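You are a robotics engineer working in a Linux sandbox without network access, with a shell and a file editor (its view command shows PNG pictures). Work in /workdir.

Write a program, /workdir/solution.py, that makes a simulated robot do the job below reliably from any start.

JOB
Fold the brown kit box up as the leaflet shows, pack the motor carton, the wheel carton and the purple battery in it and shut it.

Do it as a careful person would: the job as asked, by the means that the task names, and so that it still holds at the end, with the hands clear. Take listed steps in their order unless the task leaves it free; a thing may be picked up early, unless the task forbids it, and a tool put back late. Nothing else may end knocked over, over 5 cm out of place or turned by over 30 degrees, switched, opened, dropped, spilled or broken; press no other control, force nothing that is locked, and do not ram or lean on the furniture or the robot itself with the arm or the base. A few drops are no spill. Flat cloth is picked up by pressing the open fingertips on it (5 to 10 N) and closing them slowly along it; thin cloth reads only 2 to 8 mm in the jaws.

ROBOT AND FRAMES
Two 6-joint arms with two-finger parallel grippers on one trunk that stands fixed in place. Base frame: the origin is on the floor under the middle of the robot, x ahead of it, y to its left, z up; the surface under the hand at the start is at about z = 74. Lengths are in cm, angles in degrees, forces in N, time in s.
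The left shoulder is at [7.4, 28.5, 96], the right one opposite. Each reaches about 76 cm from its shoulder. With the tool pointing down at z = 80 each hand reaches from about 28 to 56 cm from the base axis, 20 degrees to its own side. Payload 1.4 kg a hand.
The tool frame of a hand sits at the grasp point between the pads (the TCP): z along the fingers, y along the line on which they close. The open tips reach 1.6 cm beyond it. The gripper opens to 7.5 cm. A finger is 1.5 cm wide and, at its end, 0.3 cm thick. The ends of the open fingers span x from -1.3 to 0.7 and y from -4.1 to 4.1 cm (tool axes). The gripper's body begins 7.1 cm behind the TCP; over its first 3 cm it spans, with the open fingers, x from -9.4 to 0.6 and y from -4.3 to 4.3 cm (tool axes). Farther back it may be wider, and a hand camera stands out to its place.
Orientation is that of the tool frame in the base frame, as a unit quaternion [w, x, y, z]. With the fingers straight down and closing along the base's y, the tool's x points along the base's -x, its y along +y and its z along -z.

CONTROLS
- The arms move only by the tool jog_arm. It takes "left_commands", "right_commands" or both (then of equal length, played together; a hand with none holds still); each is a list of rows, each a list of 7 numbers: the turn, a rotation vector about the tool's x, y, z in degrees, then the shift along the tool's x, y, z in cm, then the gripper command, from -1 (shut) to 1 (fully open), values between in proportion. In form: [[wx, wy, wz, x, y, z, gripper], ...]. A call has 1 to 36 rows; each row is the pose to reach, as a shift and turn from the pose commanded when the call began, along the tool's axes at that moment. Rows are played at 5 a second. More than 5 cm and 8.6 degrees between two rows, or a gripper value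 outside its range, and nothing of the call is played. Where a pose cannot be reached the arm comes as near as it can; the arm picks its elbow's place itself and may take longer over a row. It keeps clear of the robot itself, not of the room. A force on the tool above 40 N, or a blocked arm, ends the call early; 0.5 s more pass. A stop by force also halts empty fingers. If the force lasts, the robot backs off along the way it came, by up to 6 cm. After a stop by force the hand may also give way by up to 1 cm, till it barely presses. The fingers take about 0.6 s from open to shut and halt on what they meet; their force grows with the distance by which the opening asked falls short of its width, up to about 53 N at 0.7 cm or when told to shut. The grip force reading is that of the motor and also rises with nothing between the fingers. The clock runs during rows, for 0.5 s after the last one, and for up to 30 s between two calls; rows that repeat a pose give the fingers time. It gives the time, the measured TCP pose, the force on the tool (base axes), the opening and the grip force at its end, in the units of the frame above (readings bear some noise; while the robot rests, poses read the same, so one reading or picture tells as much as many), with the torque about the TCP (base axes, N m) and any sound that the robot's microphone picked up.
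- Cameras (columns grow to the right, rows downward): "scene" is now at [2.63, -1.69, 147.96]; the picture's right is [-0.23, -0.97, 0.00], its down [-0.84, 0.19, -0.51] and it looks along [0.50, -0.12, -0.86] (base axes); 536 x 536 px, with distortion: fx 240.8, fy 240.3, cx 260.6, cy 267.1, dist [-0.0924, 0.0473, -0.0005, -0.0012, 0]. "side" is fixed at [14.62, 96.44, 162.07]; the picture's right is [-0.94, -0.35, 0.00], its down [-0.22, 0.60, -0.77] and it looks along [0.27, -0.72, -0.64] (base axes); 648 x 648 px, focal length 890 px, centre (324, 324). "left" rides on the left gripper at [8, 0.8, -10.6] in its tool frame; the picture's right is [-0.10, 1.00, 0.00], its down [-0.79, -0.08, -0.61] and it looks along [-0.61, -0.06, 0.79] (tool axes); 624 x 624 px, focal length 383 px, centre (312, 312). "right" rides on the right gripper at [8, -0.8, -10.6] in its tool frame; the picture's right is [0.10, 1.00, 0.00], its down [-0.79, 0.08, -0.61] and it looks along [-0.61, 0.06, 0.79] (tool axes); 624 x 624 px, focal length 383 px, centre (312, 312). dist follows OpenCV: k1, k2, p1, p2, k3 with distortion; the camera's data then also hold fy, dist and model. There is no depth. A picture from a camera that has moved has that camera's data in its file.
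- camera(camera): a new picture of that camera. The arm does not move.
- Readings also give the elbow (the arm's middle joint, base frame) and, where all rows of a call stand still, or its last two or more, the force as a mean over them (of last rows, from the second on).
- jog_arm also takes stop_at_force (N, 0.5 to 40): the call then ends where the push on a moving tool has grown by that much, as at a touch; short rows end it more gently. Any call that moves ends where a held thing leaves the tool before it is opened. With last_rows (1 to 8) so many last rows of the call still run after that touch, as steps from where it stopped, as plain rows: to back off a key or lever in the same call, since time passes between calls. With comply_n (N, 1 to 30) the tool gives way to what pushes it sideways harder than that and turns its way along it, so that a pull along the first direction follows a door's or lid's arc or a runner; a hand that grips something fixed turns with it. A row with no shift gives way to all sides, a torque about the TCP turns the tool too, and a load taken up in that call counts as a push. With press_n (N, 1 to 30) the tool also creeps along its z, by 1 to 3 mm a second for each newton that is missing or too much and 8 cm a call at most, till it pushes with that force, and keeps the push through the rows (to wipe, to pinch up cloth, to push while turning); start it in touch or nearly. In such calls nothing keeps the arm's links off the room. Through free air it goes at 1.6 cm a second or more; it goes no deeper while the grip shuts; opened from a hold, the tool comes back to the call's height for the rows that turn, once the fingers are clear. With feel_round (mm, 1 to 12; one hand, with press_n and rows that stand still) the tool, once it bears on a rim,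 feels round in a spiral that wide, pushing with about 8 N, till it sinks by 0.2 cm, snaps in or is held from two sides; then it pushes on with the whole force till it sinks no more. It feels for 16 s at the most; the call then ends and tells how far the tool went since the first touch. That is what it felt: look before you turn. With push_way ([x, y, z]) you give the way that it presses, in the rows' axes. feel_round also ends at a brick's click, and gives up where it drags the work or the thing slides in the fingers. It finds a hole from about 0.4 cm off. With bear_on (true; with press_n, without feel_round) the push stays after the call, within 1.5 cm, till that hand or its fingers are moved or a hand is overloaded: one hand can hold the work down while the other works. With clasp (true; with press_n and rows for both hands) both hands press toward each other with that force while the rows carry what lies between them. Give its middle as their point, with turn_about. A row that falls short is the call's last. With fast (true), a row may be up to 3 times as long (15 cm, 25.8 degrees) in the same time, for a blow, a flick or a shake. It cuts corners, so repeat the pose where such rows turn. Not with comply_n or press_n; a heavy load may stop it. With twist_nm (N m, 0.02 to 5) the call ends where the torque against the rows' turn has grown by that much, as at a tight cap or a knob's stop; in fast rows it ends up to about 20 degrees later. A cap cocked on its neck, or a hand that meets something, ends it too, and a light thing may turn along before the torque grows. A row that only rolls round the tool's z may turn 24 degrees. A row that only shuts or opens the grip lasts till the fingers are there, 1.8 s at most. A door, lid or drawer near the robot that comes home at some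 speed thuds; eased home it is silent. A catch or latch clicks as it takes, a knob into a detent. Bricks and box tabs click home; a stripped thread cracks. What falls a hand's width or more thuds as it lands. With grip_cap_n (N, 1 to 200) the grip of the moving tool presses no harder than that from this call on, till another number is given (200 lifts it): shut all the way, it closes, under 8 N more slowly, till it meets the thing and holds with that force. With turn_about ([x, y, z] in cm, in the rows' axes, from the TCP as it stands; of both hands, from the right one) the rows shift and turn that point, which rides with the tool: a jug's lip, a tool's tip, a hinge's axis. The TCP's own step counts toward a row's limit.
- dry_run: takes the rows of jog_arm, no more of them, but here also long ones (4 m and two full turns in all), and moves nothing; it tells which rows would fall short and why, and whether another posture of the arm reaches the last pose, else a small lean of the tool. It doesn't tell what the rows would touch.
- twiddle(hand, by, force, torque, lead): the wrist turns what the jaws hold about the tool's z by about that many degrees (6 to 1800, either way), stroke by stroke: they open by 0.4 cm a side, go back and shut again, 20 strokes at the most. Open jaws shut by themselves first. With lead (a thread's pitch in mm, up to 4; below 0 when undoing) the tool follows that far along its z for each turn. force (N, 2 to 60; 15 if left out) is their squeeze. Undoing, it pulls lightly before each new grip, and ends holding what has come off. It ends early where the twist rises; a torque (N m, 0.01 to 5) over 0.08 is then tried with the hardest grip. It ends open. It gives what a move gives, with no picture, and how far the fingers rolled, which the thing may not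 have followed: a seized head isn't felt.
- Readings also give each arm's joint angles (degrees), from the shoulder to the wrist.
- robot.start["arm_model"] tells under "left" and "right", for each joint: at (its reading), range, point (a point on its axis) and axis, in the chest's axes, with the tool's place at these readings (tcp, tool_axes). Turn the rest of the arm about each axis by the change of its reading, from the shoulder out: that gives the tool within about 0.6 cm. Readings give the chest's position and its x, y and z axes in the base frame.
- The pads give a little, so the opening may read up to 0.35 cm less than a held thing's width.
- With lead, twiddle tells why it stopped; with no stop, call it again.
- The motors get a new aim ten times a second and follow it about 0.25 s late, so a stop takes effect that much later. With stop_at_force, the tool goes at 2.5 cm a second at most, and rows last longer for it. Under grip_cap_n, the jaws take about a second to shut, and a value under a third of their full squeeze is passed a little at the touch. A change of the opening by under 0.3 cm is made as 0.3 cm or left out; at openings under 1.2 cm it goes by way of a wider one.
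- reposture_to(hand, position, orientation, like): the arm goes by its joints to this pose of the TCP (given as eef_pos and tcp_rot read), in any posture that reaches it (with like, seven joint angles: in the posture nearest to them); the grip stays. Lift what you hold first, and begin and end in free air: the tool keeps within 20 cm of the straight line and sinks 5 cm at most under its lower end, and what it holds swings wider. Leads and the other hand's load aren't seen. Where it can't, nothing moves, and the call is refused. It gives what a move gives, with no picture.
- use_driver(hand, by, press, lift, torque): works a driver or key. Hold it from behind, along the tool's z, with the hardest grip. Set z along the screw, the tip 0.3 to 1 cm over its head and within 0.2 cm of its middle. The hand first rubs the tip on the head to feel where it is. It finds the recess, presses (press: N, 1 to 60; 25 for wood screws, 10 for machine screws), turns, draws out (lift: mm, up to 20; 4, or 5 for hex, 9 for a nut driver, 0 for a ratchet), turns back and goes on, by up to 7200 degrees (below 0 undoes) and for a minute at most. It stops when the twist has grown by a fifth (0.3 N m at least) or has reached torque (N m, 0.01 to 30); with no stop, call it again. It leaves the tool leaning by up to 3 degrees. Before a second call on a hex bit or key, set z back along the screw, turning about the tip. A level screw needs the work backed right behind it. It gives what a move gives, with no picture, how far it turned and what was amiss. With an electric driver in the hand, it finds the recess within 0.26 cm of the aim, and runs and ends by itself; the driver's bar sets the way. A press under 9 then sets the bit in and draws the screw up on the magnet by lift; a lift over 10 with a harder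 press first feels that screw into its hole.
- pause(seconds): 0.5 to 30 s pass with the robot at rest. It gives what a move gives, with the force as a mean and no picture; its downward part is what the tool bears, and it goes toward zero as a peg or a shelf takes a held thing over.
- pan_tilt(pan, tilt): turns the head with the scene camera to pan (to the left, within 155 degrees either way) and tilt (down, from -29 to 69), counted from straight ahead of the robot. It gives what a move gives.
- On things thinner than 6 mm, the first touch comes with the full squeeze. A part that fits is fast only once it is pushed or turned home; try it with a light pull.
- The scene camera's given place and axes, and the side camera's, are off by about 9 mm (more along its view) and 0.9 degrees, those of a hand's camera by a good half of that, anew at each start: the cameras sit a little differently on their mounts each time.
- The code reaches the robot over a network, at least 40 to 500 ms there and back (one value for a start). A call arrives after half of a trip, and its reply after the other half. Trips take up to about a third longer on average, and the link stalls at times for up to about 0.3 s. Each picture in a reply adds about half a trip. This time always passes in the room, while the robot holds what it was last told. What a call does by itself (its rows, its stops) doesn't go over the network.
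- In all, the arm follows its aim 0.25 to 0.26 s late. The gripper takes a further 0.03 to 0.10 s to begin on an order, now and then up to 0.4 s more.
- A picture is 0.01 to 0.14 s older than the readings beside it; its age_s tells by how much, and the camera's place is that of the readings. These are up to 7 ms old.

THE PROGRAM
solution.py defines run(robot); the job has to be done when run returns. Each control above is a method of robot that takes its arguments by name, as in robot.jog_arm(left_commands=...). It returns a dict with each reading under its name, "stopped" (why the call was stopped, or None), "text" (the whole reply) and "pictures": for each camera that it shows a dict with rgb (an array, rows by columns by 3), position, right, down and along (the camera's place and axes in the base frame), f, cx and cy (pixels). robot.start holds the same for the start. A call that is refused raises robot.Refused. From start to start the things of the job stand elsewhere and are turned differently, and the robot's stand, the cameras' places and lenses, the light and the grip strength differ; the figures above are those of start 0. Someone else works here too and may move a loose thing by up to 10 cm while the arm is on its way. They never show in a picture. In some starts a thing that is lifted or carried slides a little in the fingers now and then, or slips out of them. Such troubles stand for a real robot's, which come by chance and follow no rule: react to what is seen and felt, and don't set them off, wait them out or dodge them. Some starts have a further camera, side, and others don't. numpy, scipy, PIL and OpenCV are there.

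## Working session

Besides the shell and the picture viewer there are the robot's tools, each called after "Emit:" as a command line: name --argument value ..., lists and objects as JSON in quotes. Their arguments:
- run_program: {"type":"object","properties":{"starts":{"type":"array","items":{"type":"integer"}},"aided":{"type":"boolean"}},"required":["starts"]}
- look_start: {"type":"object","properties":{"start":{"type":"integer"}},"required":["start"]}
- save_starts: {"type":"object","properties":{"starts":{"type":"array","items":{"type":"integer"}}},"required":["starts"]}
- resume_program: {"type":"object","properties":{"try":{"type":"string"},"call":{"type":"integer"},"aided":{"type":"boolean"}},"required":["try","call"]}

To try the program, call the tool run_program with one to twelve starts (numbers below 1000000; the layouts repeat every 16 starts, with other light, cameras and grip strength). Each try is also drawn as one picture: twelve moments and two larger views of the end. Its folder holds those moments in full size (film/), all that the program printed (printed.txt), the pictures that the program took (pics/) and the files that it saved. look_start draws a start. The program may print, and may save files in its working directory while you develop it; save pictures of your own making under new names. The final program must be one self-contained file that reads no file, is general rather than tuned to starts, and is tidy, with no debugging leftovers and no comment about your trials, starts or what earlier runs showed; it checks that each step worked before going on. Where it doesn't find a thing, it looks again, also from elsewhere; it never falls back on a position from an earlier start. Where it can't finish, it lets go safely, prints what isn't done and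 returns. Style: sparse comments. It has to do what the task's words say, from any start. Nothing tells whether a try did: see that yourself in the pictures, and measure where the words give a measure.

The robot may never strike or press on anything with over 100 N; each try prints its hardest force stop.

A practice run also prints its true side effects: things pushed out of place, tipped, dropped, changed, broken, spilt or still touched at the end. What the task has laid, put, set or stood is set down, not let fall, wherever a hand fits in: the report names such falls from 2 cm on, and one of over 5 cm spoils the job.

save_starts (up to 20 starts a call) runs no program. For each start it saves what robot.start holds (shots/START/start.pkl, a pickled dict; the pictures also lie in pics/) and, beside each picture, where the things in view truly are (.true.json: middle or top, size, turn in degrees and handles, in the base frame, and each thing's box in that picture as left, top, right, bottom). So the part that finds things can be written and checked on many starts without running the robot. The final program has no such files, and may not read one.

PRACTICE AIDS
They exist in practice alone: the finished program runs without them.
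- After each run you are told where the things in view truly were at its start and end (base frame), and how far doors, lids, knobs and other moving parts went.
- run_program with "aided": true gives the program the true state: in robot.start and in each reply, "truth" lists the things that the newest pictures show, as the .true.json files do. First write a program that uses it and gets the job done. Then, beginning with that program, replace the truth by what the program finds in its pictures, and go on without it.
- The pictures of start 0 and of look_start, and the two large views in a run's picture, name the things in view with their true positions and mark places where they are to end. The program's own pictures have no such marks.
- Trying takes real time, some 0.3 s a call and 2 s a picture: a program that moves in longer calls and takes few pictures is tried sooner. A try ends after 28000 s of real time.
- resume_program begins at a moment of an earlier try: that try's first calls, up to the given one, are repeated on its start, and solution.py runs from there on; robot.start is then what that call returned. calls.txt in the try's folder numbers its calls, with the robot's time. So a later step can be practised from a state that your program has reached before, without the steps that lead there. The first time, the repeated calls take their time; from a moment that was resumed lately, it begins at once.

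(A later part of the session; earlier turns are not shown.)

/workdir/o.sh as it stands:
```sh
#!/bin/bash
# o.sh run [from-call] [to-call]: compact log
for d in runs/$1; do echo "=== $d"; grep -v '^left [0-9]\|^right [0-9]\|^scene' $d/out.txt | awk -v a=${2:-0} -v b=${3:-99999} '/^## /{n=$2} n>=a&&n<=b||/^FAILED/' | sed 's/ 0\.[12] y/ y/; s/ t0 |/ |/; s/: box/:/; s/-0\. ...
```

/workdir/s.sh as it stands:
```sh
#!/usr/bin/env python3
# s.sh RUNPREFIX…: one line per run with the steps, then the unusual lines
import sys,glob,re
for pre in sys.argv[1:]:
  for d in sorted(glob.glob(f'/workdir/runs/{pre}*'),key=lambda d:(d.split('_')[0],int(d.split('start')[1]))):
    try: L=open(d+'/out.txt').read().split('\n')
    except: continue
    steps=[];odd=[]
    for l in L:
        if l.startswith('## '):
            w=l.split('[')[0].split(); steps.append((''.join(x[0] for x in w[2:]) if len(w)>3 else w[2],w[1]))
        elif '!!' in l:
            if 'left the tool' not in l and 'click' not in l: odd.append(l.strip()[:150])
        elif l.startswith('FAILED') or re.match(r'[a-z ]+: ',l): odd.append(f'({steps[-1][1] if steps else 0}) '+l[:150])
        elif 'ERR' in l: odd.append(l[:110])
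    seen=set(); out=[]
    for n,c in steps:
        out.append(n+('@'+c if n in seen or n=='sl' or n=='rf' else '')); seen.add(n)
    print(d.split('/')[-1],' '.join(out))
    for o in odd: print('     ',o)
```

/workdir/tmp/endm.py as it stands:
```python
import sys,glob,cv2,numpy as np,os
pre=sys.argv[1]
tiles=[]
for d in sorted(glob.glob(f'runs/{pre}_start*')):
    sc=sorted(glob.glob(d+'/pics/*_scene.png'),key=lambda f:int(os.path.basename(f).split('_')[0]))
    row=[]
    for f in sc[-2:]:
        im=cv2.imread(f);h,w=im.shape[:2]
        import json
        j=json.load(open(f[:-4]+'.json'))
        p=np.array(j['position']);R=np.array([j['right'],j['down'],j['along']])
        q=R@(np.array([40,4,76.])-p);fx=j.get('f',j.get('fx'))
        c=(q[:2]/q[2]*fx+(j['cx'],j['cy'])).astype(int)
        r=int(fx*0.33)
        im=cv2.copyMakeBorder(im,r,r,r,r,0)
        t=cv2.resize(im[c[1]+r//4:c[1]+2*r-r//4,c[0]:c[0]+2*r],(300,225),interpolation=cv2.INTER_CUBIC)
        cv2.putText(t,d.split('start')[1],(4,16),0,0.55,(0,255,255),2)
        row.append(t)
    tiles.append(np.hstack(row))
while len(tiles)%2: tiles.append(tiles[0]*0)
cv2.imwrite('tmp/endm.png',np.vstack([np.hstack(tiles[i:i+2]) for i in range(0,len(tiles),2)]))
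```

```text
truly, parts that move: brown kit box front wall turns from 90 (shut) to 0 (open) degrees: -0 at the start, -0.1 to 90.6 on the way, 89.5 at the end; brown kit box wall top turns from 90 (shut) to 0 (open) degrees: -0 at the start, -0 to 97.5 on the way, 81.5 at the end; brown kit box inner wall turns from 90 (shut) to 0 (open) degrees: 0 at the start, 0 to 107.9 on the way, 97.6 at the end; brown kit box left front ear turns from 90 (shut) to 0 (open) degrees: -0 at the start, -30.8 to 165.1 on the way, 89.6 at the end; brown kit box left side turns from 90 (shut) to 0 (open) degrees: 0 at the start, 0 to 148.8 on the way, 89.6 at the end; brown kit box right front ear turns from 90 (shut) to 0 (open) degrees: -0 at the start, -28.7 to 172 on the way, 89.6 at the end; brown kit box right side turns from 90 (shut) to 0 (open) degrees: 0 at the start, 0 to 148.3 on the way, 89.6 at the end; brown kit box back wall turns from 90 (shut) to 0 (open) degrees: -0 at the start, -0.1 to 90.6 on the way, 87.4 at the end

start 1018: the program ran to its end; ended at 1478 s after 535 calls; force stops 0; side effects: none; picture: runs/170_start1018/film.png
truly, at the start (base frame, cm): brown kit box middle [38.6, 7.5, 74.1], turned -8.0 degrees; motor carton middle [35.8, -18.6, 75.9], turned -16.0 degrees; brown kit box inside top [38.7, 7.7, 74.3], turned -8.0 degrees; wheel carton middle [33.5, -25.8, 75.6], turned -16.0 degrees; purple battery middle [31.2, -32.9, 75.2], turned -21.0 degrees; blue parts tray middle [33.5, -25.8, 74.6], turned -18.0 degrees; brown kit box left side middle [27.2, 9.1, 74.1], turned to 0.0 degrees (shut 90.0, open 0.0); brown kit box left front ear middle [25.7, -2.1, 74.1], turned to -0.0 degrees (shut 90.0, open 0.0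); brown kit box front wall middle [37.1, -3.5, 74.1], turned to -0.0 degrees (shut 90.0, open 0.0); brown kit box inner wall middle [36.4, -8.8, 74.1], turned to 0.0 degrees (shut 90.0, open 0.0); brown kit box wall top middle [36.8, -6.2, 74.1], turned to -0.0 degrees (shut 90.0, open 0.0); brown kit box left back ear middle [28.7, 20.0, 74.1], turned to 0.0 degrees (shut 90.0, open 0.0); brown kit box back wall middle [40.1, 18.5, 74.1], turned to -0.0 degrees (shut 90.0, open 0.0); brown kit box right front ear middle [48.6, -5.2, 74.1], turned to -0.0 degrees (shut 90.0, open 0.0); brown kit box right side middle [50.1, 6.0, 74.1], turned to 0.0 degrees (shut 90.0, open 0.0); brown kit box left lid wing middle [31.1, 30.7, 74.1], turned to 0.0 degrees (shut 90.0, open 0.0)
truly, at the end (base frame, cm): brown kit box middle [38.5, 9.5, 74.1], turned -1.0 degrees; motor carton middle [42.1, 9.6, 75.8], turned 89.0 degrees; brown kit box inside top [38.5, 9.7, 74.3], turned -1.0 degrees; wheel carton middle [34.8, 12.7, 75.5], turned -2.0 degrees; purple battery middle [34.6, 6.5, 75.1], turned 5.0 degrees; brown kit box wall top middle [38.4, 1.2, 79.0], turned to 82.2 degrees (shut 90.0, open 0.0); brown kit box left front ear middle [32.2, 1.3, 76.6], turned to 89.6 degrees (shut 90.0, open 0.0); brown kit box front wall middle [38.4, 0.8, 76.6], turned to 89.5 degrees (shut 90.0, open 0.0); brown kit box inner wall middle [38.4, 1.5, 76.7], turned to 96.9 degrees (shut 90.0, open 0.0); brown kit box lid flap middle [38.4, 2.0, 76.8], turned to 86.4 degrees (shut 90.0, open 0.0); brown kit box left back ear middle [32.2, 17.9, 76.6], turned to 90.2 degrees (shut 90.0, open 0.0); brown kit box back wall middle [38.6, 18.3, 76.6], turned to 87.5 degrees (shut 90.0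, open 0.0); brown kit box lid middle [38.5, 10.2, 78.8], turned to 93.3 degrees (shut 90.0, open 0.0); brown kit box right front ear middle [44.6, 1.1, 76.6], turned to 89.6 degrees (shut 90.0, open 0.0); brown kit box left lid wing middle [30.0, 10.0, 77.0], turned to 94.3 degrees (shut 90.0, open 0.0); brown kit box left side middle [29.3, 9.6, 76.6], turned to 89.6 degrees (shut 90.0, open 0.0)
truly, parts that move: brown kit box left side turns from 90 (shut) to 0 (open) degrees: 0 at the start, 0 to 148.6 on the way, 89.6 at the end; brown kit box left front ear turns from 90 (shut) to 0 (open) degrees: -0 at the start, -29.9 to 165.1 on the way, 89.6 at the end; brown kit box front wall turns from 90 (shut) to 0 (open) degrees: -0 at the start, -0.5 to 90.6 on the way, 89.5 at the end; brown kit box inner wall turns from 90 (shut) to 0 (open) degrees: 0 at the start, 0 to 109.1 on the way, 96.9 at the end; brown kit box wall top turns from 90 (shut) to 0 (open) degrees: -0 at the start, -0 to 98.4 on the way, 82.2 at the end; brown kit box left back ear turns from 90 (shut) to 0 (open) degrees: 0 at the start, -30.5 to 172 on the way, 90.2 at the end; brown kit box back wall turns from 90 (shut) to 0 (open) degrees: -0 at the start, -0.1 to 90.6 on the way, 87.5 at the end; brown kit box right front ear turns from 90 (shut) to 0 (open) degrees: -0 at the start, -27.8 to 172 on the way, 89.6 at the end

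start 1019: the program ran to its end; ended at 1092 s after 458 calls; force stops 0; side effects: none; picture: runs/170_start1019/film.png
truly, at the start (base frame, cm): brown kit box middle [38.7, 5.2, 74.1], turned 9.0 degrees; motor carton middle [48.6, -21.8, 75.9], turned -85.0 degrees; brown kit box inside top [38.7, 5.4, 74.3], turned 9.0 degrees; wheel carton middle [41.2, -22.2, 75.6], turned -85.0 degrees; purple battery middle [33.7, -22.6, 75.2], turned -90.0 degrees; brown kit box left side middle [27.3, 3.4, 74.1], turned to 0.0 degrees (shut 90.0, open 0.0); brown kit box back wall middle [37.0, 16.2, 74.1], turned to -0.0 degrees (shut 90.0, open 0.0); brown kit box left back ear middle [25.6, 14.3, 74.1], turned to 0.0 degrees (shut 90.0, open 0.0); blue parts tray middle [41.2, -22.2, 74.6], turned -87.0 degrees; brown kit box front wall middle [40.4, -5.7, 74.1], turned to -0.0 degrees (shut 90.0, open 0.0); brown kit box left front ear middle [29.0, -7.7, 74.1], turned to -0.0 degrees (shut 90.0, open 0.0); brown kit box right side middle [50.1, 7.0, 74.1], turned to 0.0 degrees (shut 90.0, open 0.0); brown kit box inner wall middle [41.3, -11.1, 74.1], turned to 0.0 degrees (shut 90.0, open 0.0); brown kit box wall top middle [40.9, -8.4, 74.1], turned to -0.0 degrees (shut 90.0, open 0.0); brown kit box lid middle [35.4, 26.6, 74.1], turned to 0.0 degrees (shut 90.0, open 0.0); brown kit box right back ear middle [48.4, 17.9, 74.1], turned to 0.0 degrees (shut 90.0, open 0.0)
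truly, at the end (base frame, cm): brown kit box middle [40.6, 10.0, 74.1], turned 1.0 degrees; motor carton middle [43.8, 11.4, 75.8], turned -90.0 degrees; brown kit box inside top [40.6, 10.2, 74.3], turned 1.0 degrees; wheel carton middle [36.9, 13.0, 75.5], turned -89.0 degrees; purple battery middle [36.9, 6.7, 75.1], turned -89.0 degrees; brown kit box wall top middle [40.7, 1.7, 79.0], turned to 81.1 degrees (shut 90.0, open 0.0); brown kit box left front ear middle [34.4, 1.6, 76.6], turned to 89.6 degrees (shut 90.0, open 0.0); brown kit box front wall middle [40.7, 1.3, 76.6], turned to 89.5 degrees (shut 90.0, open 0.0); brown kit box inner wall middle [40.7, 2.0, 76.7], turned to 97.9 degrees (shut 90.0, open 0.0); brown kit box lid flap middle [40.7, 2.5, 76.8], turned to 86.4 degrees (shut 90.0, open 0.0); brown kit box left back ear middle [34.0, 18.3, 76.6], turned to 89.4 degrees (shut 90.0, open 0.0); brown kit box back wall middle [40.5, 18.8, 76.6], turned to 87.4 degrees (shut 90.0, open 0.0); brown kit box left lid wing middle [32.0, 10.3, 77.0], turned to 93.7 degrees (shut 90.0, open 0.0); brown kit box lid middle [40.6, 10.7, 78.8], turned to 93.3 degrees (shut 90.0, open 0.0); brown kit box left side middle [31.4, 9.9, 76.6], turned to 89.6 degrees (shut 90.0, open 0.0); brown kit box right front ear middle [46.9, 1.8, 76.6], turned to 89.6 degrees (shut 90.0, open 0.0)
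truly, parts that move: brown kit box left side turns from 90 (shut) to 0 (open) degrees: 0 at the start, 0 to 148 on the way, 89.6 at the end; brown kit box back wall turns from 90 (shut) to 0 (open) degrees: -0 at the start, -0 to 90.5 on the way, 87.4 at the end; brown kit box left back ear turns from 90 (shut) to 0 (open) degrees: 0 at the start, -27.8 to 169.2 on the way, 89.4 at the end; brown kit box front wall turns from 90 (shut) to 0 (open) degrees: -0 at the start, -0.1 to 90.5 on the way, 89.5 at the end; brown kit box left front ear turns from 90 (shut) to 0 (open) degrees: -0 at the start, -27.8 to 168.6 on the way, 89.6 at the end; brown kit box right side turns from 90 (shut) to 0 (open) degrees: 0 at the start, 0 to 150.3 on the way, 89.7 at the end; brown kit box inner wall turns from 90 (shut) to 0 (open) degrees: 0 at the start, 0 to 111.4 on the way, 97.9 at the end; brown kit box wall top turns from 90 (shut) to 0 (open) degrees: -0 at the start, -0 to 97.8 on the way, 81.1 at the end

start 1020: the program ran to its end; ended at 1135 s after 478 calls; force stops 0; side effects: none; picture: runs/170_start1020/film.png
truly, at the start (base frame, cm): brown kit box middle [35.8, 12.6, 74.1], turned 23.0 degrees; motor carton middle [41.6, -19.6, 75.9], turned -9.0 degrees; brown kit box inside top [35.7, 12.8, 74.3], turned 23.0 degrees; wheel carton middle [40.1, -26.9, 75.6], turned -9.0 degrees; purple battery middle [38.7, -34.3, 75.2], turned -14.0 degrees; blue parts tray middle [40.1, -26.9, 74.6], turned -11.0 degrees; brown kit box left side middle [25.1, 8.0, 74.1], turned to 0.0 degrees (shut 90.0, open 0.0); brown kit box left back ear middle [20.8, 18.2, 74.1], turned to 0.0 degrees (shut 90.0, open 0.0); brown kit box left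 front ear middle [29.6, -2.3, 74.1], turned to -0.0 degrees (shut 90.0, open 0.0); brown kit box inner wall middle [42.3, -2.5, 74.1], turned to -0.0 degrees (shut 90.0, open 0.0); brown kit box back wall middle [31.4, 22.8, 74.1], turned to -0.0 degrees (shut 90.0, open 0.0); brown kit box front wall middle [40.2, 2.4, 74.1], turned to -0.0 degrees (shut 90.0, open 0.0); brown kit box wall top middle [41.2, -0.1, 74.1], turned to -0.0 degrees (shut 90.0, open 0.0); brown kit box left lid wing middle [17.4, 28.6, 74.1], turned to 0.0 degrees (shut 90.0, open 0.0); brown kit box right side middle [46.4, 17.2, 74.1], turned to 0.0 degrees (shut 90.0, open 0.0); brown kit box lid middle [27.2, 32.5, 74.1], turned to -0.0 degrees (shut 90.0, open 0.0)
truly, at the end (base frame, cm): brown kit box middle [39.9, 9.4, 74.1], turned -1.0 degrees; motor carton middle [43.3, 9.5, 75.8], turned 89.0 degrees; brown kit box inside top [39.9, 9.6, 74.3], turned -1.0 degrees; wheel carton middle [36.2, 12.4, 75.5], turned 89.0 degrees; purple battery middle [35.8, 7.0, 75.1], turned -1.0 degrees; brown kit box wall top middle [39.7, 1.1, 79.0], turned to 81.2 degrees (shut 90.0, open 0.0); brown kit box left front ear middle [33.5, 1.2, 76.6], turned to 89.6 degrees (shut 90.0, open 0.0); brown kit box front wall middle [39.7, 0.7, 76.6], turned to 89.5 degrees (shut 90.0, open 0.0); brown kit box lid flap middle [39.7, 1.9, 77.0], turned to 87.1 degrees (shut 90.0, open 0.0); brown kit box inner wall middle [39.7, 1.4, 76.7], turned to 97.8 degrees (shut 90.0, open 0.0); brown kit box left back ear middle [33.6, 17.9, 76.6], turned to 90.0 degrees (shut 90.0, open 0.0); brown kit box back wall middle [40.1, 18.2, 76.6], turned to 87.4 degrees (shut 90.0, open 0.0); brown kit box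 lid middle [39.9, 10.1, 78.9], turned to 92.6 degrees (shut 90.0, open 0.0); brown kit box left lid wing middle [31.3, 10.0, 77.1], turned to 93.6 degrees (shut 90.0, open 0.0); brown kit box left side middle [30.7, 9.6, 76.6], turned to 89.6 degrees (shut 90.0, open 0.0); brown kit box right front ear middle [46.0, 0.9, 76.6], turned to 89.6 degrees (shut 90.0, open 0.0)
truly, parts that move: brown kit box left side turns from 90 (shut) to 0 (open) degrees: 0 at the start, 0 to 147.9 on the way, 89.6 at the end; brown kit box left back ear turns from 90 (shut) to 0 (open) degrees: 0 at the start, -27.8 to 172 on the way, 90 at the end; brown kit box left front ear turns from 90 (shut) to 0 (open) degrees: -0 at the start, -27.8 to 163.6 on the way, 89.6 at the end; brown kit box inner wall turns from 90 (shut) to 0 (open) degrees: -0 at the start, -0 to 110.6 on the way, 97.8 at the end; brown kit box back wall turns from 90 (shut) to 0 (open) degrees: -0 at the start, -0.1 to 90.6 on the way, 87.4 at the end; brown kit box front wall turns from 90 (shut) to 0 (open) degrees: -0 at the start, -0.1 to 90.6 on the way, 89.5 at the end; brown kit box wall top turns from 90 (shut) to 0 (open) degrees: -0 at the start, -0 to 97.8 on the way, 81.2 at the end; brown kit box left lid wing turns from 90 (shut) to 0 (open) degrees: 0 at the start, 0 to 169.8 on the way, 93.6 at the end

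start 1021: the program ran to its end; ended at 1229 s after 497 calls; force stops 0; side effects: none; picture: runs/170_start1021/film.png
truly, at the start (base frame, cm): brown kit box middle [31.2, 11.1, 74.1], turned 12.0 degrees; motor carton middle [24.3, -20.2, 75.9], turned 25.0 degrees; brown kit box inside top [31.2, 11.3, 74.3], turned 12.0 degrees; wheel carton middle [27.2, -27.1, 75.6], turned 25.0 degrees; purple battery middle [30.2, -34.0, 75.2], turned 20.0 degrees; blue parts tray middle [27.2, -27.1, 74.6], turned 23.0 degrees; brown kit box left side middle [19.9, 8.8, 74.1], turned to 0.0 degrees (shut 90.0, open 0.0); brown kit box left front ear middle [22.3, -2.2, 74.1], turned to -0.0 degrees (shut 90.0, open 0.0); brown kit box front wall middle [33.5, 0.3, 74.1], turned to -0.0 degrees (shut 90.0, open 0.0); brown kit box wall top middle [34.1, -2.4, 74.1], turned to -0.0 degrees (shut 90.0, open 0.0); brown kit box inner wall middle [34.6, -5.0, 74.1], turned to 0.0 degrees (shut 90.0, open 0.0); brown kit box left back ear middle [17.7, 19.5, 74.1], turned to 0.0 degrees (shut 90.0, open 0.0); brown kit box back wall middle [29.0, 22.0, 74.1], turned to -0.0 degrees (shut 90.0, open 0.0); brown kit box right side middle [42.6, 13.5, 74.1], turned to 0.0 degrees (shut 90.0, open 0.0); brown kit box right front ear middle [44.9, 2.5, 74.1], turned to -0.0 degrees (shut 90.0, open 0.0); brown kit box right back ear middle [40.3, 24.3, 74.1], turned to 0.0 degrees (shut 90.0, open 0.0)
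truly, at the end (base frame, cm): brown kit box middle [39.5, 8.3, 74.1], turned -2.0 degrees; motor carton middle [43.0, 8.5, 75.8], turned -2.0 degrees; brown kit box inside top [39.5, 8.5, 74.3], turned -2.0 degrees; wheel carton middle [35.3, 11.8, 75.5], turned -2.0 degrees; purple battery middle [35.9, 4.8, 75.1], turned 178.0 degrees; brown kit box wall top middle [39.3, 0.0, 79.0], turned to 81.8 degrees (shut 90.0, open 0.0); brown kit box left front ear middle [33.1, 0.1, 76.6], turned to 89.6 degrees (shut 90.0, open 0.0); brown kit box front wall middle [39.3, -0.4, 76.6], turned to 89.5 degrees (shut 90.0, open 0.0); brown kit box inner wall middle [39.3, 0.3, 76.7], turned to 97.2 degrees (shut 90.0, open 0.0); brown kit box lid flap middle [39.3, 0.8, 76.8], turned to 86.4 degrees (shut 90.0, open 0.0); brown kit box left back ear middle [33.3, 16.8, 76.6], turned to 89.5 degrees (shut 90.0, open 0.0); brown kit box back wall middle [39.8, 17.1, 76.6], turned to 87.4 degrees (shut 90.0, open 0.0); brown kit box lid middle [39.6, 9.0, 78.8], turned to 93.3 degrees (shut 90.0, open 0.0); brown kit box right front ear middle [45.5, -0.2, 76.6], turned to 89.6 degrees (shut 90.0, open 0.0); brown kit box left lid wing middle [31.0, 9.0, 77.0], turned to 94.4 degrees (shut 90.0, open 0.0); brown kit box left side middle [30.4, 8.6, 76.6], turned to 89.6 degrees (shut 90.0, open 0.0)
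truly, parts that move: brown kit box left side turns from 90 (shut) to 0 (open) degrees: 0 at the start, 0 to 148.6 on the way, 89.6 at the end; brown kit box left front ear turns from 90 (shut) to 0 (open) degrees: -0 at the start, -29.7 to 169.9 on the way, 89.6 at the end; brown kit box front wall turns from 90 (shut) to 0 (open) degrees: -0 at the start, -0.1 to 90.6 on the way, 89.5 at the end; brown kit box wall top turns from 90 (shut) to 0 (open) degrees: -0 at the start, -0 to 97.5 on the way, 81.8 at the end; brown kit box inner wall turns from 90 (shut) to 0 (open) degrees: 0 at the start, 0 to 110.2 on the way, 97.2 at the end; brown kit box left back ear turns from 90 (shut) to 0 (open) degrees: 0 at the start, -30.3 to 169.7 on the way, 89.5 at the end; brown kit box back wall turns from 90 (shut) to 0 (open) degrees: -0 at the start, -0.1 to 90.5 on the way, 87.4 at the end; brown kit box right side turns from 90 (shut) to 0 (open) degrees: 0 at the start, 0 to 150.5 on the way, 89.7 at the end

start 1022: the program ran to its end; ended at 1257 s after 513 calls; force stops 0; side effects: none; picture: runs/170_start1022/film.png
truly, at the start (base frame, cm): brown kit box middle [49.5, 20.9, 74.1], turned 25.0 degrees; motor carton middle [43.9, -16.2, 75.9], turned 103.0 degrees; brown kit box inside top [49.5, 21.1, 74.3], turned 25.0 degrees; wheel carton middle [51.2, -14.7, 75.6], turned 103.0 degrees; purple battery middle [58.6, -13.3, 75.2], turned 98.0 degrees; brown kit box left side middle [39.0, 16.1, 74.1], turned to 0.0 degrees (shut 90.0, open 0.0); brown kit box left back ear middle [34.4, 26.1, 74.1], turned to 0.0 degrees (shut 90.0, open 0.0); brown kit box left front ear middle [43.8, 5.9, 74.1], turned to -0.0 degrees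 (shut 90.0, open 0.0); brown kit box back wall middle [44.9, 31.0, 74.1], turned to -0.0 degrees (shut 90.0, open 0.0); brown kit box left lid wing middle [30.7, 36.4, 74.1], turned to 0.0 degrees (shut 90.0, open 0.0); brown kit box front wall middle [54.2, 10.9, 74.1], turned to -0.0 degrees (shut 90.0, open 0.0); brown kit box wall top middle [55.3, 8.4, 74.1], turned to -0.0 degrees (shut 90.0, open 0.0); brown kit box lid middle [40.4, 40.5, 74.1], turned to -0.0 degrees (shut 90.0, open 0.0); brown kit box inner wall middle [56.5, 5.9, 74.1], turned to 0.0 degrees (shut 90.0, open 0.0); brown kit box right side middle [60.0, 25.8, 74.1], turned to 0.0 degrees (shut 90.0, open 0.0); brown kit box right back ear middle [55.4, 35.8, 74.1], turned to 0.0 degrees (shut 90.0, open 0.0)
truly, at the end (base frame, cm): brown kit box middle [42.4, 8.0, 74.1], turned 1.0 degrees; motor carton middle [45.6, 8.8, 75.8], turned 91.0 degrees; brown kit box inside top [42.4, 8.2, 74.3], turned 1.0 degrees; wheel carton middle [38.4, 10.9, 75.5], turned 90.0 degrees; brown kit box wall top middle [42.6, -0.3, 79.0], turned to 83.5 degrees (shut 90.0, open 0.0); brown kit box left front ear middle [36.4, -0.4, 76.6], turned to 89.6 degrees (shut 90.0, open 0.0); brown kit box lid flap middle [42.6, 0.5, 77.2], turned to 87.6 degrees (shut 90.0, open 0.0); brown kit box front wall middle [42.6, -0.6, 76.6], turned to 89.4 degrees (shut 90.0, open 0.0); brown kit box inner wall middle [42.6, 0.1, 76.7], turned to 95.6 degrees (shut 90.0, open 0.0); brown kit box left back ear middle [35.8, 16.2, 76.6], turned to 90.1 degrees (shut 90.0, open 0.0); brown kit box back wall middle [42.2, 16.8, 76.6], turned to 87.4 degrees (shut 90.0, open 0.0); brown kit box left lid wing middle [33.9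, 8.2, 77.2], turned to 94.4 degrees (shut 90.0, open 0.0); brown kit box lid middle [42.4, 8.7, 79.0], turned to 92.0 degrees (shut 90.0, open 0.0); brown kit box left side middle [33.3, 7.8, 76.6], turned to 89.6 degrees (shut 90.0, open 0.0); brown kit box right front ear middle [48.9, -0.2, 76.6], turned to 89.6 degrees (shut 90.0, open 0.0); brown kit box right back ear middle [48.7, 16.5, 76.6], turned to 90.1 degrees (shut 90.0, open 0.0)
truly, parts that move: brown kit box left side turns from 90 (shut) to 0 (open) degrees: 0 at the start, 0 to 148.7 on the way, 89.6 at the end; brown kit box left back ear turns from 90 (shut) to 0 (open) degrees: 0 at the start, -30.8 to 170.1 on the way, 90.1 at the end; brown kit box left front ear turns from 90 (shut) to 0 (open) degrees: -0 at the start, -30.2 to 169.1 on the way, 89.6 at the end; brown kit box back wall turns from 90 (shut) to 0 (open) degrees: -0 at the start, -0.1 to 90.6 on the way, 87.4 at the end; brown kit box left lid wing turns from 90 (shut) to 0 (open) degrees: 0 at the start, 0 to 170.9 on the way, 94.4 at the end; brown kit box front wall turns from 90 (shut) to 0 (open) degrees: -0 at the start, -0.1 to 90.6 on the way, 89.4 at the end; brown kit box wall top turns from 90 (shut) to 0 (open) degrees: -0 at the start, -0 to 97.6 on the way, 83.5 at the end; brown kit box lid turns from 90 (shut) to 0 (open) degrees: -0 at the start, -2.2 to 93.4 on the way, 92 at the end

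start 1023: the program ran to its end; ended at 1323 s after 494 calls; force stops 0; side effects: none; picture: runs/170_start1023/film.png
truly, at the start (base frame, cm): brown kit box middle [44.2, 9.1, 74.1], turned 148.0 degrees; motor carton middle [54.3, -29.5, 75.9], turned -44.0 degrees; brown kit box inside top [44.1, 8.9, 74.3], turned 148.0 degrees; wheel carton middle [48.9, -34.6, 75.6], turned -44.0 degrees; purple battery middle [43.5, -39.8, 75.2], turned -49.0 degrees; brown kit box right back ear middle [28.6, 5.8, 74.1], turned to 0.0 degrees (shut 90.0, open 0.0); brown kit box right side middle [34.4, 15.2, 74.1], turned to 0.0 degrees (shut 90.0, open 0.0); brown kit box back wall middle [38.3, -0.3, 74.1], turned to -0.0 degrees (shut 90.0, open 0.0); brown kit box lid flap middle [27.4, -17.8, 74.1], turned to 0.0 degrees (shut 90.0, open 0.0); brown kit box right lid wing middle [23.6, -3.9, 74.1], turned to 0.0 degrees (shut 90.0, open 0.0); brown kit box left lid wing middle [41.5, -15.1, 74.1], turned to 0.0 degrees (shut 90.0, open 0.0); brown kit box lid middle [32.7, -9.3, 74.1], turned to -0.0 degrees (shut 90.0, open 0.0); brown kit box right front ear middle [40.4, 24.7, 74.1], turned to -0.0 degrees (shut 90.0, open 0.0); brown kit box front wall middle [50.1, 18.5, 74.1], turned to -0.0 degrees (shut 90.0, open 0.0); brown kit box left back ear middle [48.2, -6.4, 74.1], turned to 0.0 degrees (shut 90.0, open 0.0); brown kit box left side middle [54.0, 2.9, 74.1], turned to 0.0 degrees (shut 90.0, open 0.0)
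truly, at the end (base frame, cm): brown kit box middle [41.3, 10.1, 74.1], turned -1.0 degrees; motor carton middle [44.7, 9.8, 75.8], turned 89.0 degrees; brown kit box inside top [41.3, 10.2, 74.3], turned -1.0 degrees; wheel carton middle [37.3, 12.7, 75.5], turned -1.0 degrees; purple battery middle [37.4, 6.4, 75.1], turned 90.0 degrees; brown kit box wall top middle [41.2, 1.7, 79.0], turned to 80.9 degrees (shut 90.0, open 0.0); brown kit box left front ear middle [35.0, 1.8, 76.6], turned to 89.6 degrees (shut 90.0, open 0.0); brown kit box lid flap middle [41.2, 2.5, 77.2], turned to 87.6 degrees (shut 90.0, open 0.0); brown kit box front wall middle [41.2, 1.4, 76.6], turned to 89.5 degrees (shut 90.0, open 0.0); brown kit box inner wall middle [41.2, 2.1, 76.7], turned to 98.1 degrees (shut 90.0, open 0.0); brown kit box left back ear middle [34.9, 18.5, 76.6], turned to 89.9 degrees (shut 90.0, open 0.0); brown kit box back wall middle [41.4, 18.8, 76.6], turned to 87.4 degrees (shut 90.0, open 0.0); brown kit box lid middle [41.3, 10.8, 79.0], turned to 92.0 degrees (shut 90.0, open 0.0); brown kit box left lid wing middle [32.7, 10.5, 77.2], turned to 93.5 degrees (shut 90.0, open 0.0); brown kit box right front ear middle [47.4, 1.7, 76.6], turned to 89.6 degrees (shut 90.0, open 0.0); brown kit box left side middle [32.1, 10.2, 76.6], turned to 89.6 degrees (shut 90.0, open 0.0)
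truly, parts that move: brown kit box right back ear turns from 90 (shut) to 0 (open) degrees: 0 at the start, -32.7 to 172 on the way, 89.8 at the end; brown kit box right side turns from 90 (shut) to 0 (open) degrees: 0 at the start, 0 to 148.9 on the way, 89.6 at the end; brown kit box back wall turns from 90 (shut) to 0 (open) degrees: -0 at the start, -0.1 to 90.6 on the way, 87.4 at the end; brown kit box lid flap turns from 90 (shut) to 0 (open) degrees: 0 at the start, -8.9 to 124.1 on the way, 87.6 at the end; brown kit box right lid wing turns from 90 (shut) to 0 (open) degrees: 0 at the start, 0 to 170.3 on the way, 94.1 at the end; brown kit box left lid wing turns from 90 (shut) to 0 (open) degrees: 0 at the start, 0 to 169.1 on the way, 93.5 at the end; brown kit box lid turns from 90 (shut) to 0 (open) degrees: -0 at the start, -2.4 to 94.3 on the way, 92 at the end; brown kit box right front ear turns from 90 (shut) to 0 (open) degrees: -0 at the start, -31.4 to 172 on the way, 89.6 at the end
```

```bash
cd /workdir && ./s.sh 170 | cut -c1-330; python3 tmp/endm.py 170
```

```text
170_start1012 sfs bsr sns rsl bsr@102 bsl tow ffel ffer sf rf@216 fbe rb fwl fwr pwl pwr rb@360 ff pmc pwc pmc@438 ppb sl@471
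170_start1013 drag sfs rsr bsr tow sns rsl bsl ffel ffer sf rf@226 fbe rb fwl fwr pwl pwr rb@370 ff mb pmc pwc ppb sl@485
170_start1014 sfs rsr rsr@62 drag bsr tow sns rsl bsl tow@172 ffel ffer sf rf@249 fbe rb fwl fwr pwl pwr rb@392 ff mb pmc pwc ppb ppb@497 sl@515
      (480) pack purple battery: the purple battery is not in the fingers
      !! 488 right hand out of reach, approached as far as the arm can: row 1 (row 1: the arm can't take that pose from this posture; short by 0.0 cm and 4.
170_start1015 sfs rsr bsr sns rsl bsl ffel ffer sf rf@193 fbe rb fwl fwr pwl pwr rb@339 ff pmc pwc ppb sl@441
170_start1016 drag sfs rsr bsr tow sns rsl bsl tow@154 ffel ffer sf rf@231 fbe rb fwl fwr pwl pwr rb@378 ff pmc pwc ppb sl@471
170_start1017 drag sfs rsr bsr tow sns rsl bsl tow@160 ffel ffer sf rf@237 fbe rb fwl fwr pwl pwr rb@380 ff pmc pwc ppb sl@479
170_start1018 sfs rsr bsr sns rsl bsl ffel ffer sf rf@193 fbe rb fwl fwr pwl pwr rb@336 ff pmc pwc ppb ppb@441 ppb@468 ppb@495 sl@516
      (414) pack purple battery: the purple battery could not be made out
      (441) pack purple battery: the purple battery could not be made out
      (468) pack purple battery: the purple battery could not be made out
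170_start1019 sfs rsr bsr sns rsl bsl ffel ffer sf rf@195 fbe rb fwl fwr pwl pwr rb@338 ff pmc pwc ppb sl@439
170_start1020 sfs rsr bsr sns rsl tow bsl ffel ffer sf rf@215 fbe rb fwl fwr pwl pwr rb@360 ff pmc pwc ppb sl@459
170_start1021 drag sfs rsr bsr sns rsl bsl ffel tow ffer sf rf@221 fbe rb fwl fwr pwl pwr rb@360 ff pmc pwc pwc@433 ppb sl@478
      (417) pack wheel carton: the wheel carton is not in the fingers
170_start1022 drag sfs rsr bsr tow sns rsl bsl tow@161 ffel ffer sf rf@238 fbe rb fwl fwr pwl pwr rb@385 ff mb pmc pwc ppb sl@494
170_start1023 drag sfs rsr bsr sns rsl bsl ffel ffer sf rf@230 fbe rb fwl fwr pwl pwr rb@372 ff pmc pwc ppb sl@474
```

View /workdir/tmp/endm.png

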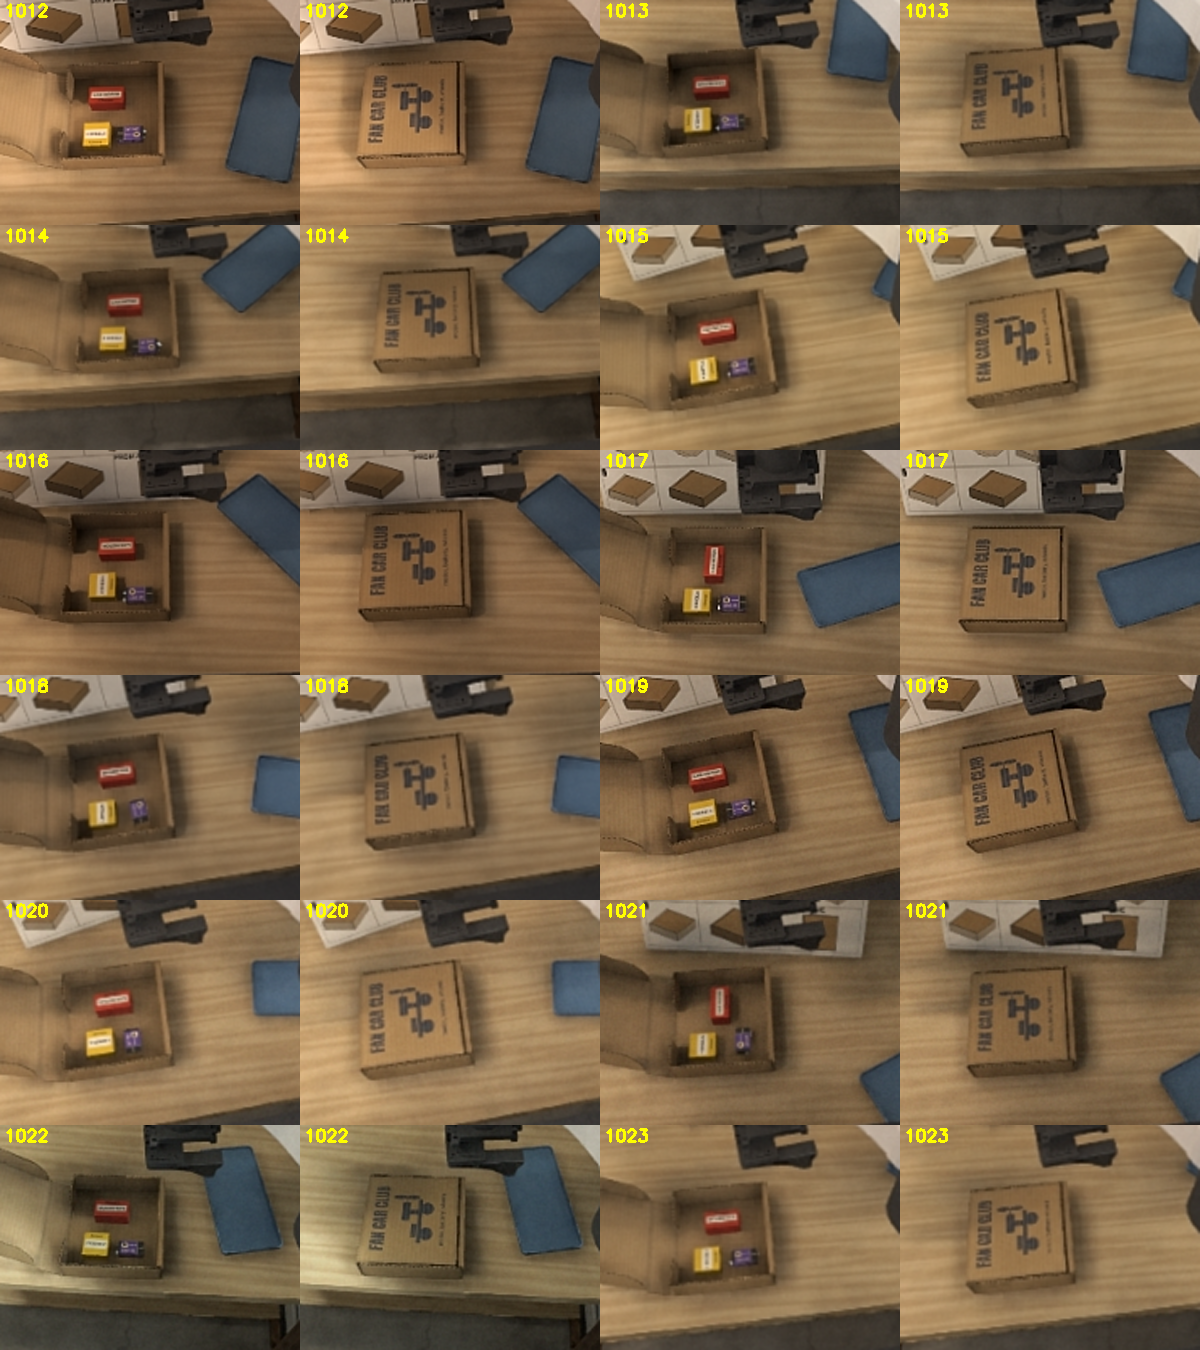

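```bash
cd /workdir && ./o.sh 170_start1018 410 516 | cut -c1-220 | head -90; cat dev/item.py
```

```text
=== runs/170_start1018
## 414 pack purple battery
     sight purple battery 0.75 [ 32.1 -33.4] 157 
     sight purple battery 0.74 [ 31.8 -34.1] 4 
     sight purple battery 0.78 [ 32.  -33.2] 158 
     sight purple battery 0.74 [ 31.8 -34.1] 4 
     sight purple battery 0.77 [ 32.  -33.2] 157 
     sight purple battery 0.76 [ 31.8 -34.1] 4 
pack purple battery: the purple battery could not be made out
[441 1234s] look q 1.60 at [39.2  9.6 -0.7] moved [-0.   0.  -0.1] BW 36 FLAP 78 LBE 94 LLW 96 RBE 92 RLW 95
     sight motor carton 0.98 [43.  10.2] 89 
     sight wheel carton 0.98 [35.6 12.4] 89 
## 441 pack purple battery
     sight purple battery 0.75 [ 32.1 -33.4] 156 
     sight purple battery 0.74 [ 31.8 -34.2] 4 
     sight purple battery 0.77 [ 32.1 -33.2] 158 
     sight purple battery 0.74 [ 31.8 -34.2] 4 
     sight purple battery 0.77 [ 32.1 -33.2] 159 
     sight purple battery 0.75 [ 31.8 -34.1] 5 
pack purple battery: the purple battery could not be made out
[468 1303s] look q 1.63 at [39.2  9.7 -0.7] moved [-0.  0.  0.] BW 36 FLAP 77 LBE 94 LLW 96 RBE 92 RLW 94
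     sight motor carton 0.99 [43.   9.3] 90 
     sight wheel carton 0.97 [35.5 12.3] 91 
## 468 pack purple battery
     sight purple battery 0.75 [ 32.1 -33.4] 156 
     sight purple battery 0.74 [ 31.8 -34.1] 5 
     sight purple battery 0.78 [ 32.  -33.2] 158 
     sight purple battery 0.74 [ 31.8 -34.1] 4 
     sight purple battery 0.78 [ 32.1 -33.2] 157 
     sight purple battery 0.76 [ 31.9 -34.1] 3 
pack purple battery: the purple battery could not be made out
[495 1371s] look q 1.64 at [39.2  9.7 -0.5] moved [0.1 0.  0.1] BW 36 FLAP 77 LBE 94 LLW 96 RBE 92 RLW 95
     sight motor carton 0.98 [43.  10.2] 89 
     sight wheel carton 0.96 [35.5 13. ] -2 
## 495 pack purple battery
     sight purple battery 0.74 [ 32.1 -33.3] 158 
     sight purple battery 0.77 [ 31.8 -33.8] 152 
[505 1402s] gripped 4.8: | r -6.9,-43.3,1.3 e -0.1,0.1,-0.1 F -0,-0,2 g 4.9/26
[508 1413s] set: | r -4.1,-3.4,1.4 e -0.7,-0.6,-0.1 F 0,0,-3 g 4.9/26
[516 1423s] look q 1.63 at [39.2  9.6 -0.6] moved [ 0.  -0.1 -0. ] BW 35 FLAP 78 LBE 93 LLW 96 RBE 92 RLW 94
     sight motor carton 0.98 [43.   9.3] 89 
     sight wheel carton 0.97 [35.6 13. ] 1 
     sight purple battery 0.83 [35.1  7. ] 2 
## 516 shut lid
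[521 1450s] up: | l -0.9,5.2,11.3 e -0.9,-0.8,0.3 F 1,-2,-3 g 0/39 | r 1.3,-8.8,4.5 e 0.3,0.1,0.3 F 0,2,-1 g 2.0/1
[522 1453s] down: | l -0.9,2.6,8.8 e -0.9,-0.8,0 F 1,-2,-4 g 0/40 | r 1.3,-8.8,4.4 e 0.3,0.1,0.2 F 0,1,-0 g 2.0/0
[523 1455s] lean 35 4: | l -0.6,2.2,8.7 e -0.6,-0.7,0.5 F 2,-4,-7 g 0/40 | r 1.5,-9.3,3.8 e 0.5,-0.4,-0.4 F -1,1,2 g 2.0/0
[524 1457s] lean 27 7: | l -0.4,1.8,7.9 e -0.4,-0.8,0.4 F 2,-4,-10 g 0/40 | r 0.9,-9.7,3.6 e -0.1,-0.8,-0.6 F -1,1,2 g 2.0/0
[525 1459s] lean 19 10: | l -0.5,1.9,6.1 e -0.5,-0.5,-0.8 F -1,-0,-5 g 0/39 | r 0.7,-9.6,3.9 e -0.3,-0.7,-0.3 F -0,1,1 g 1.7/0
[526 1461s] drawn: | l -0.6,1.9,5.9 e -0.6,-0.4,-0.7 F -1,2,-2 g 0/39 | r 0.3,-10.3,7.1 e 0.3,-0.3,-0.3 F -1,0,1 g 1.7/0
[527 1463s] pressed: | l -0.7,2.2,5.2 e -0.7,0.1,-0.3 F 1,-1,-14 g 0/39 | r 0.3,-10.3,7.1 e 0.3,-0.3,-0.3 F -1,0,1 g 1.7/0
[535 1477s] look q 1.86 at [39.5  9.3 -0.7] moved [ 0.2 -0.3 -0.2] BW 87 LID 93 FLAP 115 LBE 85 LLW 87 RBE 83 RLW 82
peak MB 269 cpu 143


ITEMS = {'motor carton': (6.2, 3.2, 3.0), 'wheel carton': (4.4, 4.4, 2.4), 'purple battery': (4.8, 2.6, 1.7)}
HEADROOM = 4.5
CUBE = np.array(list(itertools.product((-0.5, 0.5), (-0.5, 0.5), (0, 1))))
CUBE_TOP = np.array(list(itertools.product(*[np.linspace(-0.5, 0.5, 6)] * 2, [1])))


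def hues(view):
    """How much redder and bluer than the wood each pixel is, and where the colour of each thing shows."""
    c = np.log(cv2.GaussianBlur(view.rgb.astype(np.float32), (0, 0), 1.1 if view.arm else 0.7) + 8)
    hue = c[..., ::2] - c[..., 1:2]
    red, blue = np.moveaxis(hue - np.median(hue[view.free > 0], 0), 2, 0)
    masks = (red > 0.33) & (blue < 0.45), (blue < -0.4) & (abs(red) < 0.17), (blue > 0.48) & (red > -0.15)
    return red, blue, {name: mask & ~view.blind for name, mask in zip(ITEMS, masks)}


def hull(shape, points):
    return cv2.fillConvexPoly(np.zeros(shape, np.uint8),
                              cv2.convexHull(np.round(points * 8).astype(np.int32)), 1, shift=3)


class Item:
    """A thing to pack: its length, width and height as it lies, the middle of its underside, and its turn."""
    def __init__(self, name):
        self.name, self.size, self.foot, self.yaw, self.laid = name, V(*ITEMS[name]), None, 0.0, False

    def __str__(self):
        return self.name

    def corners(self):
        return self.foot + CUBE * self.size @ rot(Z, self.yaw).T

    def top(self):
        return self.foot + CUBE_TOP * self.size @ rot(Z, self.yaw).T

    def packed(self, box):
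        """Whether it was set down in the box, clear of where wings and flap go; after some tries it is enough that it
        lies inside."""
        lenient = box.tries['pack ' + self.name] > 3
        if self.foot is None or self.size[2] > HEADROOM:
            return False
        return (self.laid or lenient) and (abs(box.local(self.corners())[:, :2] - (0, 0.4)) < V(7.9, 7) + lenient).all()

    def patch(self, view, mask, table):
        """The middle of the largest patch of its colour on the table, if there is one."""
        P = plane(np.arange(table.edge - 2, 76, 0.25), np.arange(table.end - 3, 48, 0.25), TABLE + 2)
        shown = view.sample(mask.astype(np.float32), view.project(P)) * ((P - view.p) @ view.R[:, 2] > 5)
        dense = cv2.GaussianBlur(shown, (0, 0), 7)
        if dense.max() > 0.05:
            near = P[(shown > 0.3) & (np.linalg.norm(P - P.reshape(-1, 3)[dense.argmax()], axis=2) < 7)]
            return np.percentile(near, (3, 97), axis=0).mean(0) if len(near) else None

    def fit(self, view, table):
        """Fits its outline to what differs from the surroundings in a view: how fully that fills it, its place and its
        size."""
        red, blue, masks = hues(view)
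        point = self.patch(view, masks[self.name], table)
        coloured = point is not None
        if not coloured:
            point = self.foot
        if point is None or (point - view.p) @ view.R[:, 2] < 12:
            return 0, None, self.size * 0
        around = lambda r: view.project(V(*point[:2], TABLE) + CUBE * (2 * r, 2 * r, 4))
        low, high = around(6).min(0).astype(int), around(6).max(0).astype(int)
        pixels = np.stack(np.meshgrid(*map(np.arange, low, high)), -1)
        crop = lambda image: view.sample(image.astype(np.float32), pixels)
        bins = tuple(np.clip((crop(c) + 1.6) * 25, 0, 79).astype(int) for c in (red, blue))
        shown = crop(np.ones_like(red) * ~view.blind)
        ring = shown * (hull(shown.shape, around(3.8) - low) == 0)
        usual = np.zeros((80, 80))
        np.add.at(usual, bins, ring / max(ring.sum(), 1))
        odds = np.clip(np.log(0.004 / (cv2.GaussianBlur(usual, (0, 0), 0.8)[bins] + 1e-9)), -0.8, 0.8) * shown
        odds[crop(sum(masks.values())) > 0] = -1
        own = np.argwhere((cv2.morphologyEx(crop(masks[self.name]), cv2.MORPH_OPEN, np.ones((2, 2))) > 0)
                          & (hull(shown.shape, around(5) - low) > 0))
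        if len(own):
            odds[hull(odds.shape, own[:, ::-1]) > 0] = 1

        def cover(x, size):
            corners = view.project(V(*x[:2], TABLE + CARD) + CUBE * size @ rot(Z, 20 * x[2]).T) - low
            return hull(odds.shape, corners) + 2 * hull(odds.shape, corners[1::2])
        cost = lambda x, size: -(odds * cover(x, size)).sum()
        outline = lambda x, size: (odds * (cover(x, size) > 0)).sum()
        fill = lambda x, size: -cost(x, size) / max(cover(x, size).sum(), 1)

        def best(*size):
            starts = sorted((V(*point[:2], turn) for turn in np.arange(0, 9, 0.75)), key=lambda x: cost(x, size))[:3]
            options = lambda x: dict(initial_simplex=x + 0.8 * np.eye(4, 3), xatol=0.04, fatol=np.inf)
            fits = [minimize(cost, x, (size,), 'Nelder-Mead', options=options(x)) for x in starts]
            return min(fits, key=lambda fit: fit.fun).x, V(*size)
        a, b, c = ITEMS[self.name]
        flat, on_side, on_end = best(a, b, c), best(a, c, b), best(b, c, a)
        found = flat if cost(*flat) <= 0.9 * cost(*on_side) else on_side
        if view.arm and fill(*on_end) > 0.85 and outline(*on_end) > 1.1 * outline(*found):
            found = on_end
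        share = fill(*found)
        return (max(share, 0.05) if coloured else share * (share > 0.5)) * (1 if view.arm else 0.6), *found

    def sight(self, views, table):
        """Takes its place from the view that shows it best, and tells how well that is. A poor view only counts if it
        has moved."""
        fill, x, size = max((self.fit(view, table) for view in views),
                            key=lambda found: (found[2][2] > HEADROOM, found[0]))
        note_item(self, fill, x, size, views)  #DEV
        if fill > 0.4 or fill and (self.foot is None or np.linalg.norm(x[:2] - self.foot[:2]) > 3.5):
            self.foot, self.yaw, self.size = V(*x[:2], TABLE + CARD), 20 * x[2], size
        return fill
```

```bash
cd /workdir && ls runs/170_start1018/pics | sed -n '1,400p' | tail -60 | tr '\n' ' '; grep -n "camera" runs/170_start1018/calls.txt | tail -32 | cut -c1-80 | tr '\n' ';'; sed -n 1,186p dev/debug.py | grep -n "def note_item" -A22
```

```text
498_right.json 498_right.png 501_right.json 501_right.png 506_left.json 506_left.png 507_right.json 507_right.png 508_scene.json 508_scene.png 510_left.json 510_left.png 511_right.json 511_right.png 514_right.json 514_right.png 517_right.json 517_right.png 520_right.json 520_right.png 523_right.json 523_right.png 526_right.json 526_right.png 529_right.json 529_right.png 533_left.json 533_left.png 534_right.json 534_right.png 535_scene.json 535_scene.png 537_left.json 537_left.png 538_right.json 538_right.png 541_right.json 541_right.png 544_right.json 544_right.png 554_left.json 554_left.png 555_right.json 555_right.png 556_scene.json 556_scene.png 558_left.json 558_left.png 559_right.json 559_right.png 573_left.json 573_left.png 574_right.json 574_right.png 575_scene.json 575_scene.png 577_left.json 577_left.png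 578_right.json 578_right.png 450:450 1265.3 s camera;453:453 1274.1 s camera;456:456 1282.7 s camera;459:459 1291.0 s camera;463:463 1298.9 s camera;464:464 1299.5 s camera;465:465 1300.1 s camera;467:467 1303.3 s camera;468:468 1303.9 s camera;471:471 1317.4 s camera;474:474 1325.4 s camera;477:477 1333.6 s camera;480:480 1341.8 s camera;483:483 1350.2 s camera;486:486 1358.6 s camera;490:490 1366.8 s camera;491:491 1367.4 s camera;492:492 1368.0 s camera;494:494 1371.3 s camera;495:495 1371.9 s camera;498:498 1385.2 s camera;501:501 1393.0 s camera;511:511 1419.2 s camera;512:512 1419.8 s camera;513:513 1420.4 s camera;515:515 1423.5 s camera;516:516 1424.1 s camera;530:530 1472.5 s camera;531:531 1473.2 s camera;532:532 1473.8 s camera;534:534 1477.0 s camera;535:535 1477.6 s camera;172:def note_item(item, fill, x, size, views):
173-    if len(views) < 3: keep(D.box, item.name, views)
174-    t = D.T.get(item.name)
175-    if len(views) > 2 and not item.laid and (not fill or tuple(size) == ITEMS[item.name]): return
176-    print(f'     sight {item.name} {fill:.2f}', *([x[:2].round(1), round(20 * x[2]), size if tuple(size) != ITEMS[item.name] else ''] if fill else []), *(['err', (x[:2] - t['centre'][:2] - D.gauge[:2]).round(1), round((20 * x[2] - t['yaw'] - D.gauge[2] + 45) % 90 - 45), 'z', t['foot_top_z'], 't', t['tilt']] if t and fill else []))
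177-
178-_look, _sight = look, Item.sight
179-def look(body, box, before, trouble):
180-    if not MOCK(body): return _look(body, box, before, trouble)
181-    take_views(body, box, (5, -7))
182-def _sighted(s, views, table):
183-    if not D.mock: return _sight(s, views, table)
184-    if s.foot is None and views: t = D.T[s.name]; s.foot, s.yaw = V(*t['centre'][:2], 74.3), t['yaw']
185-    return 1 if s.foot is not None else 0
186-Item.sight = _sighted
```

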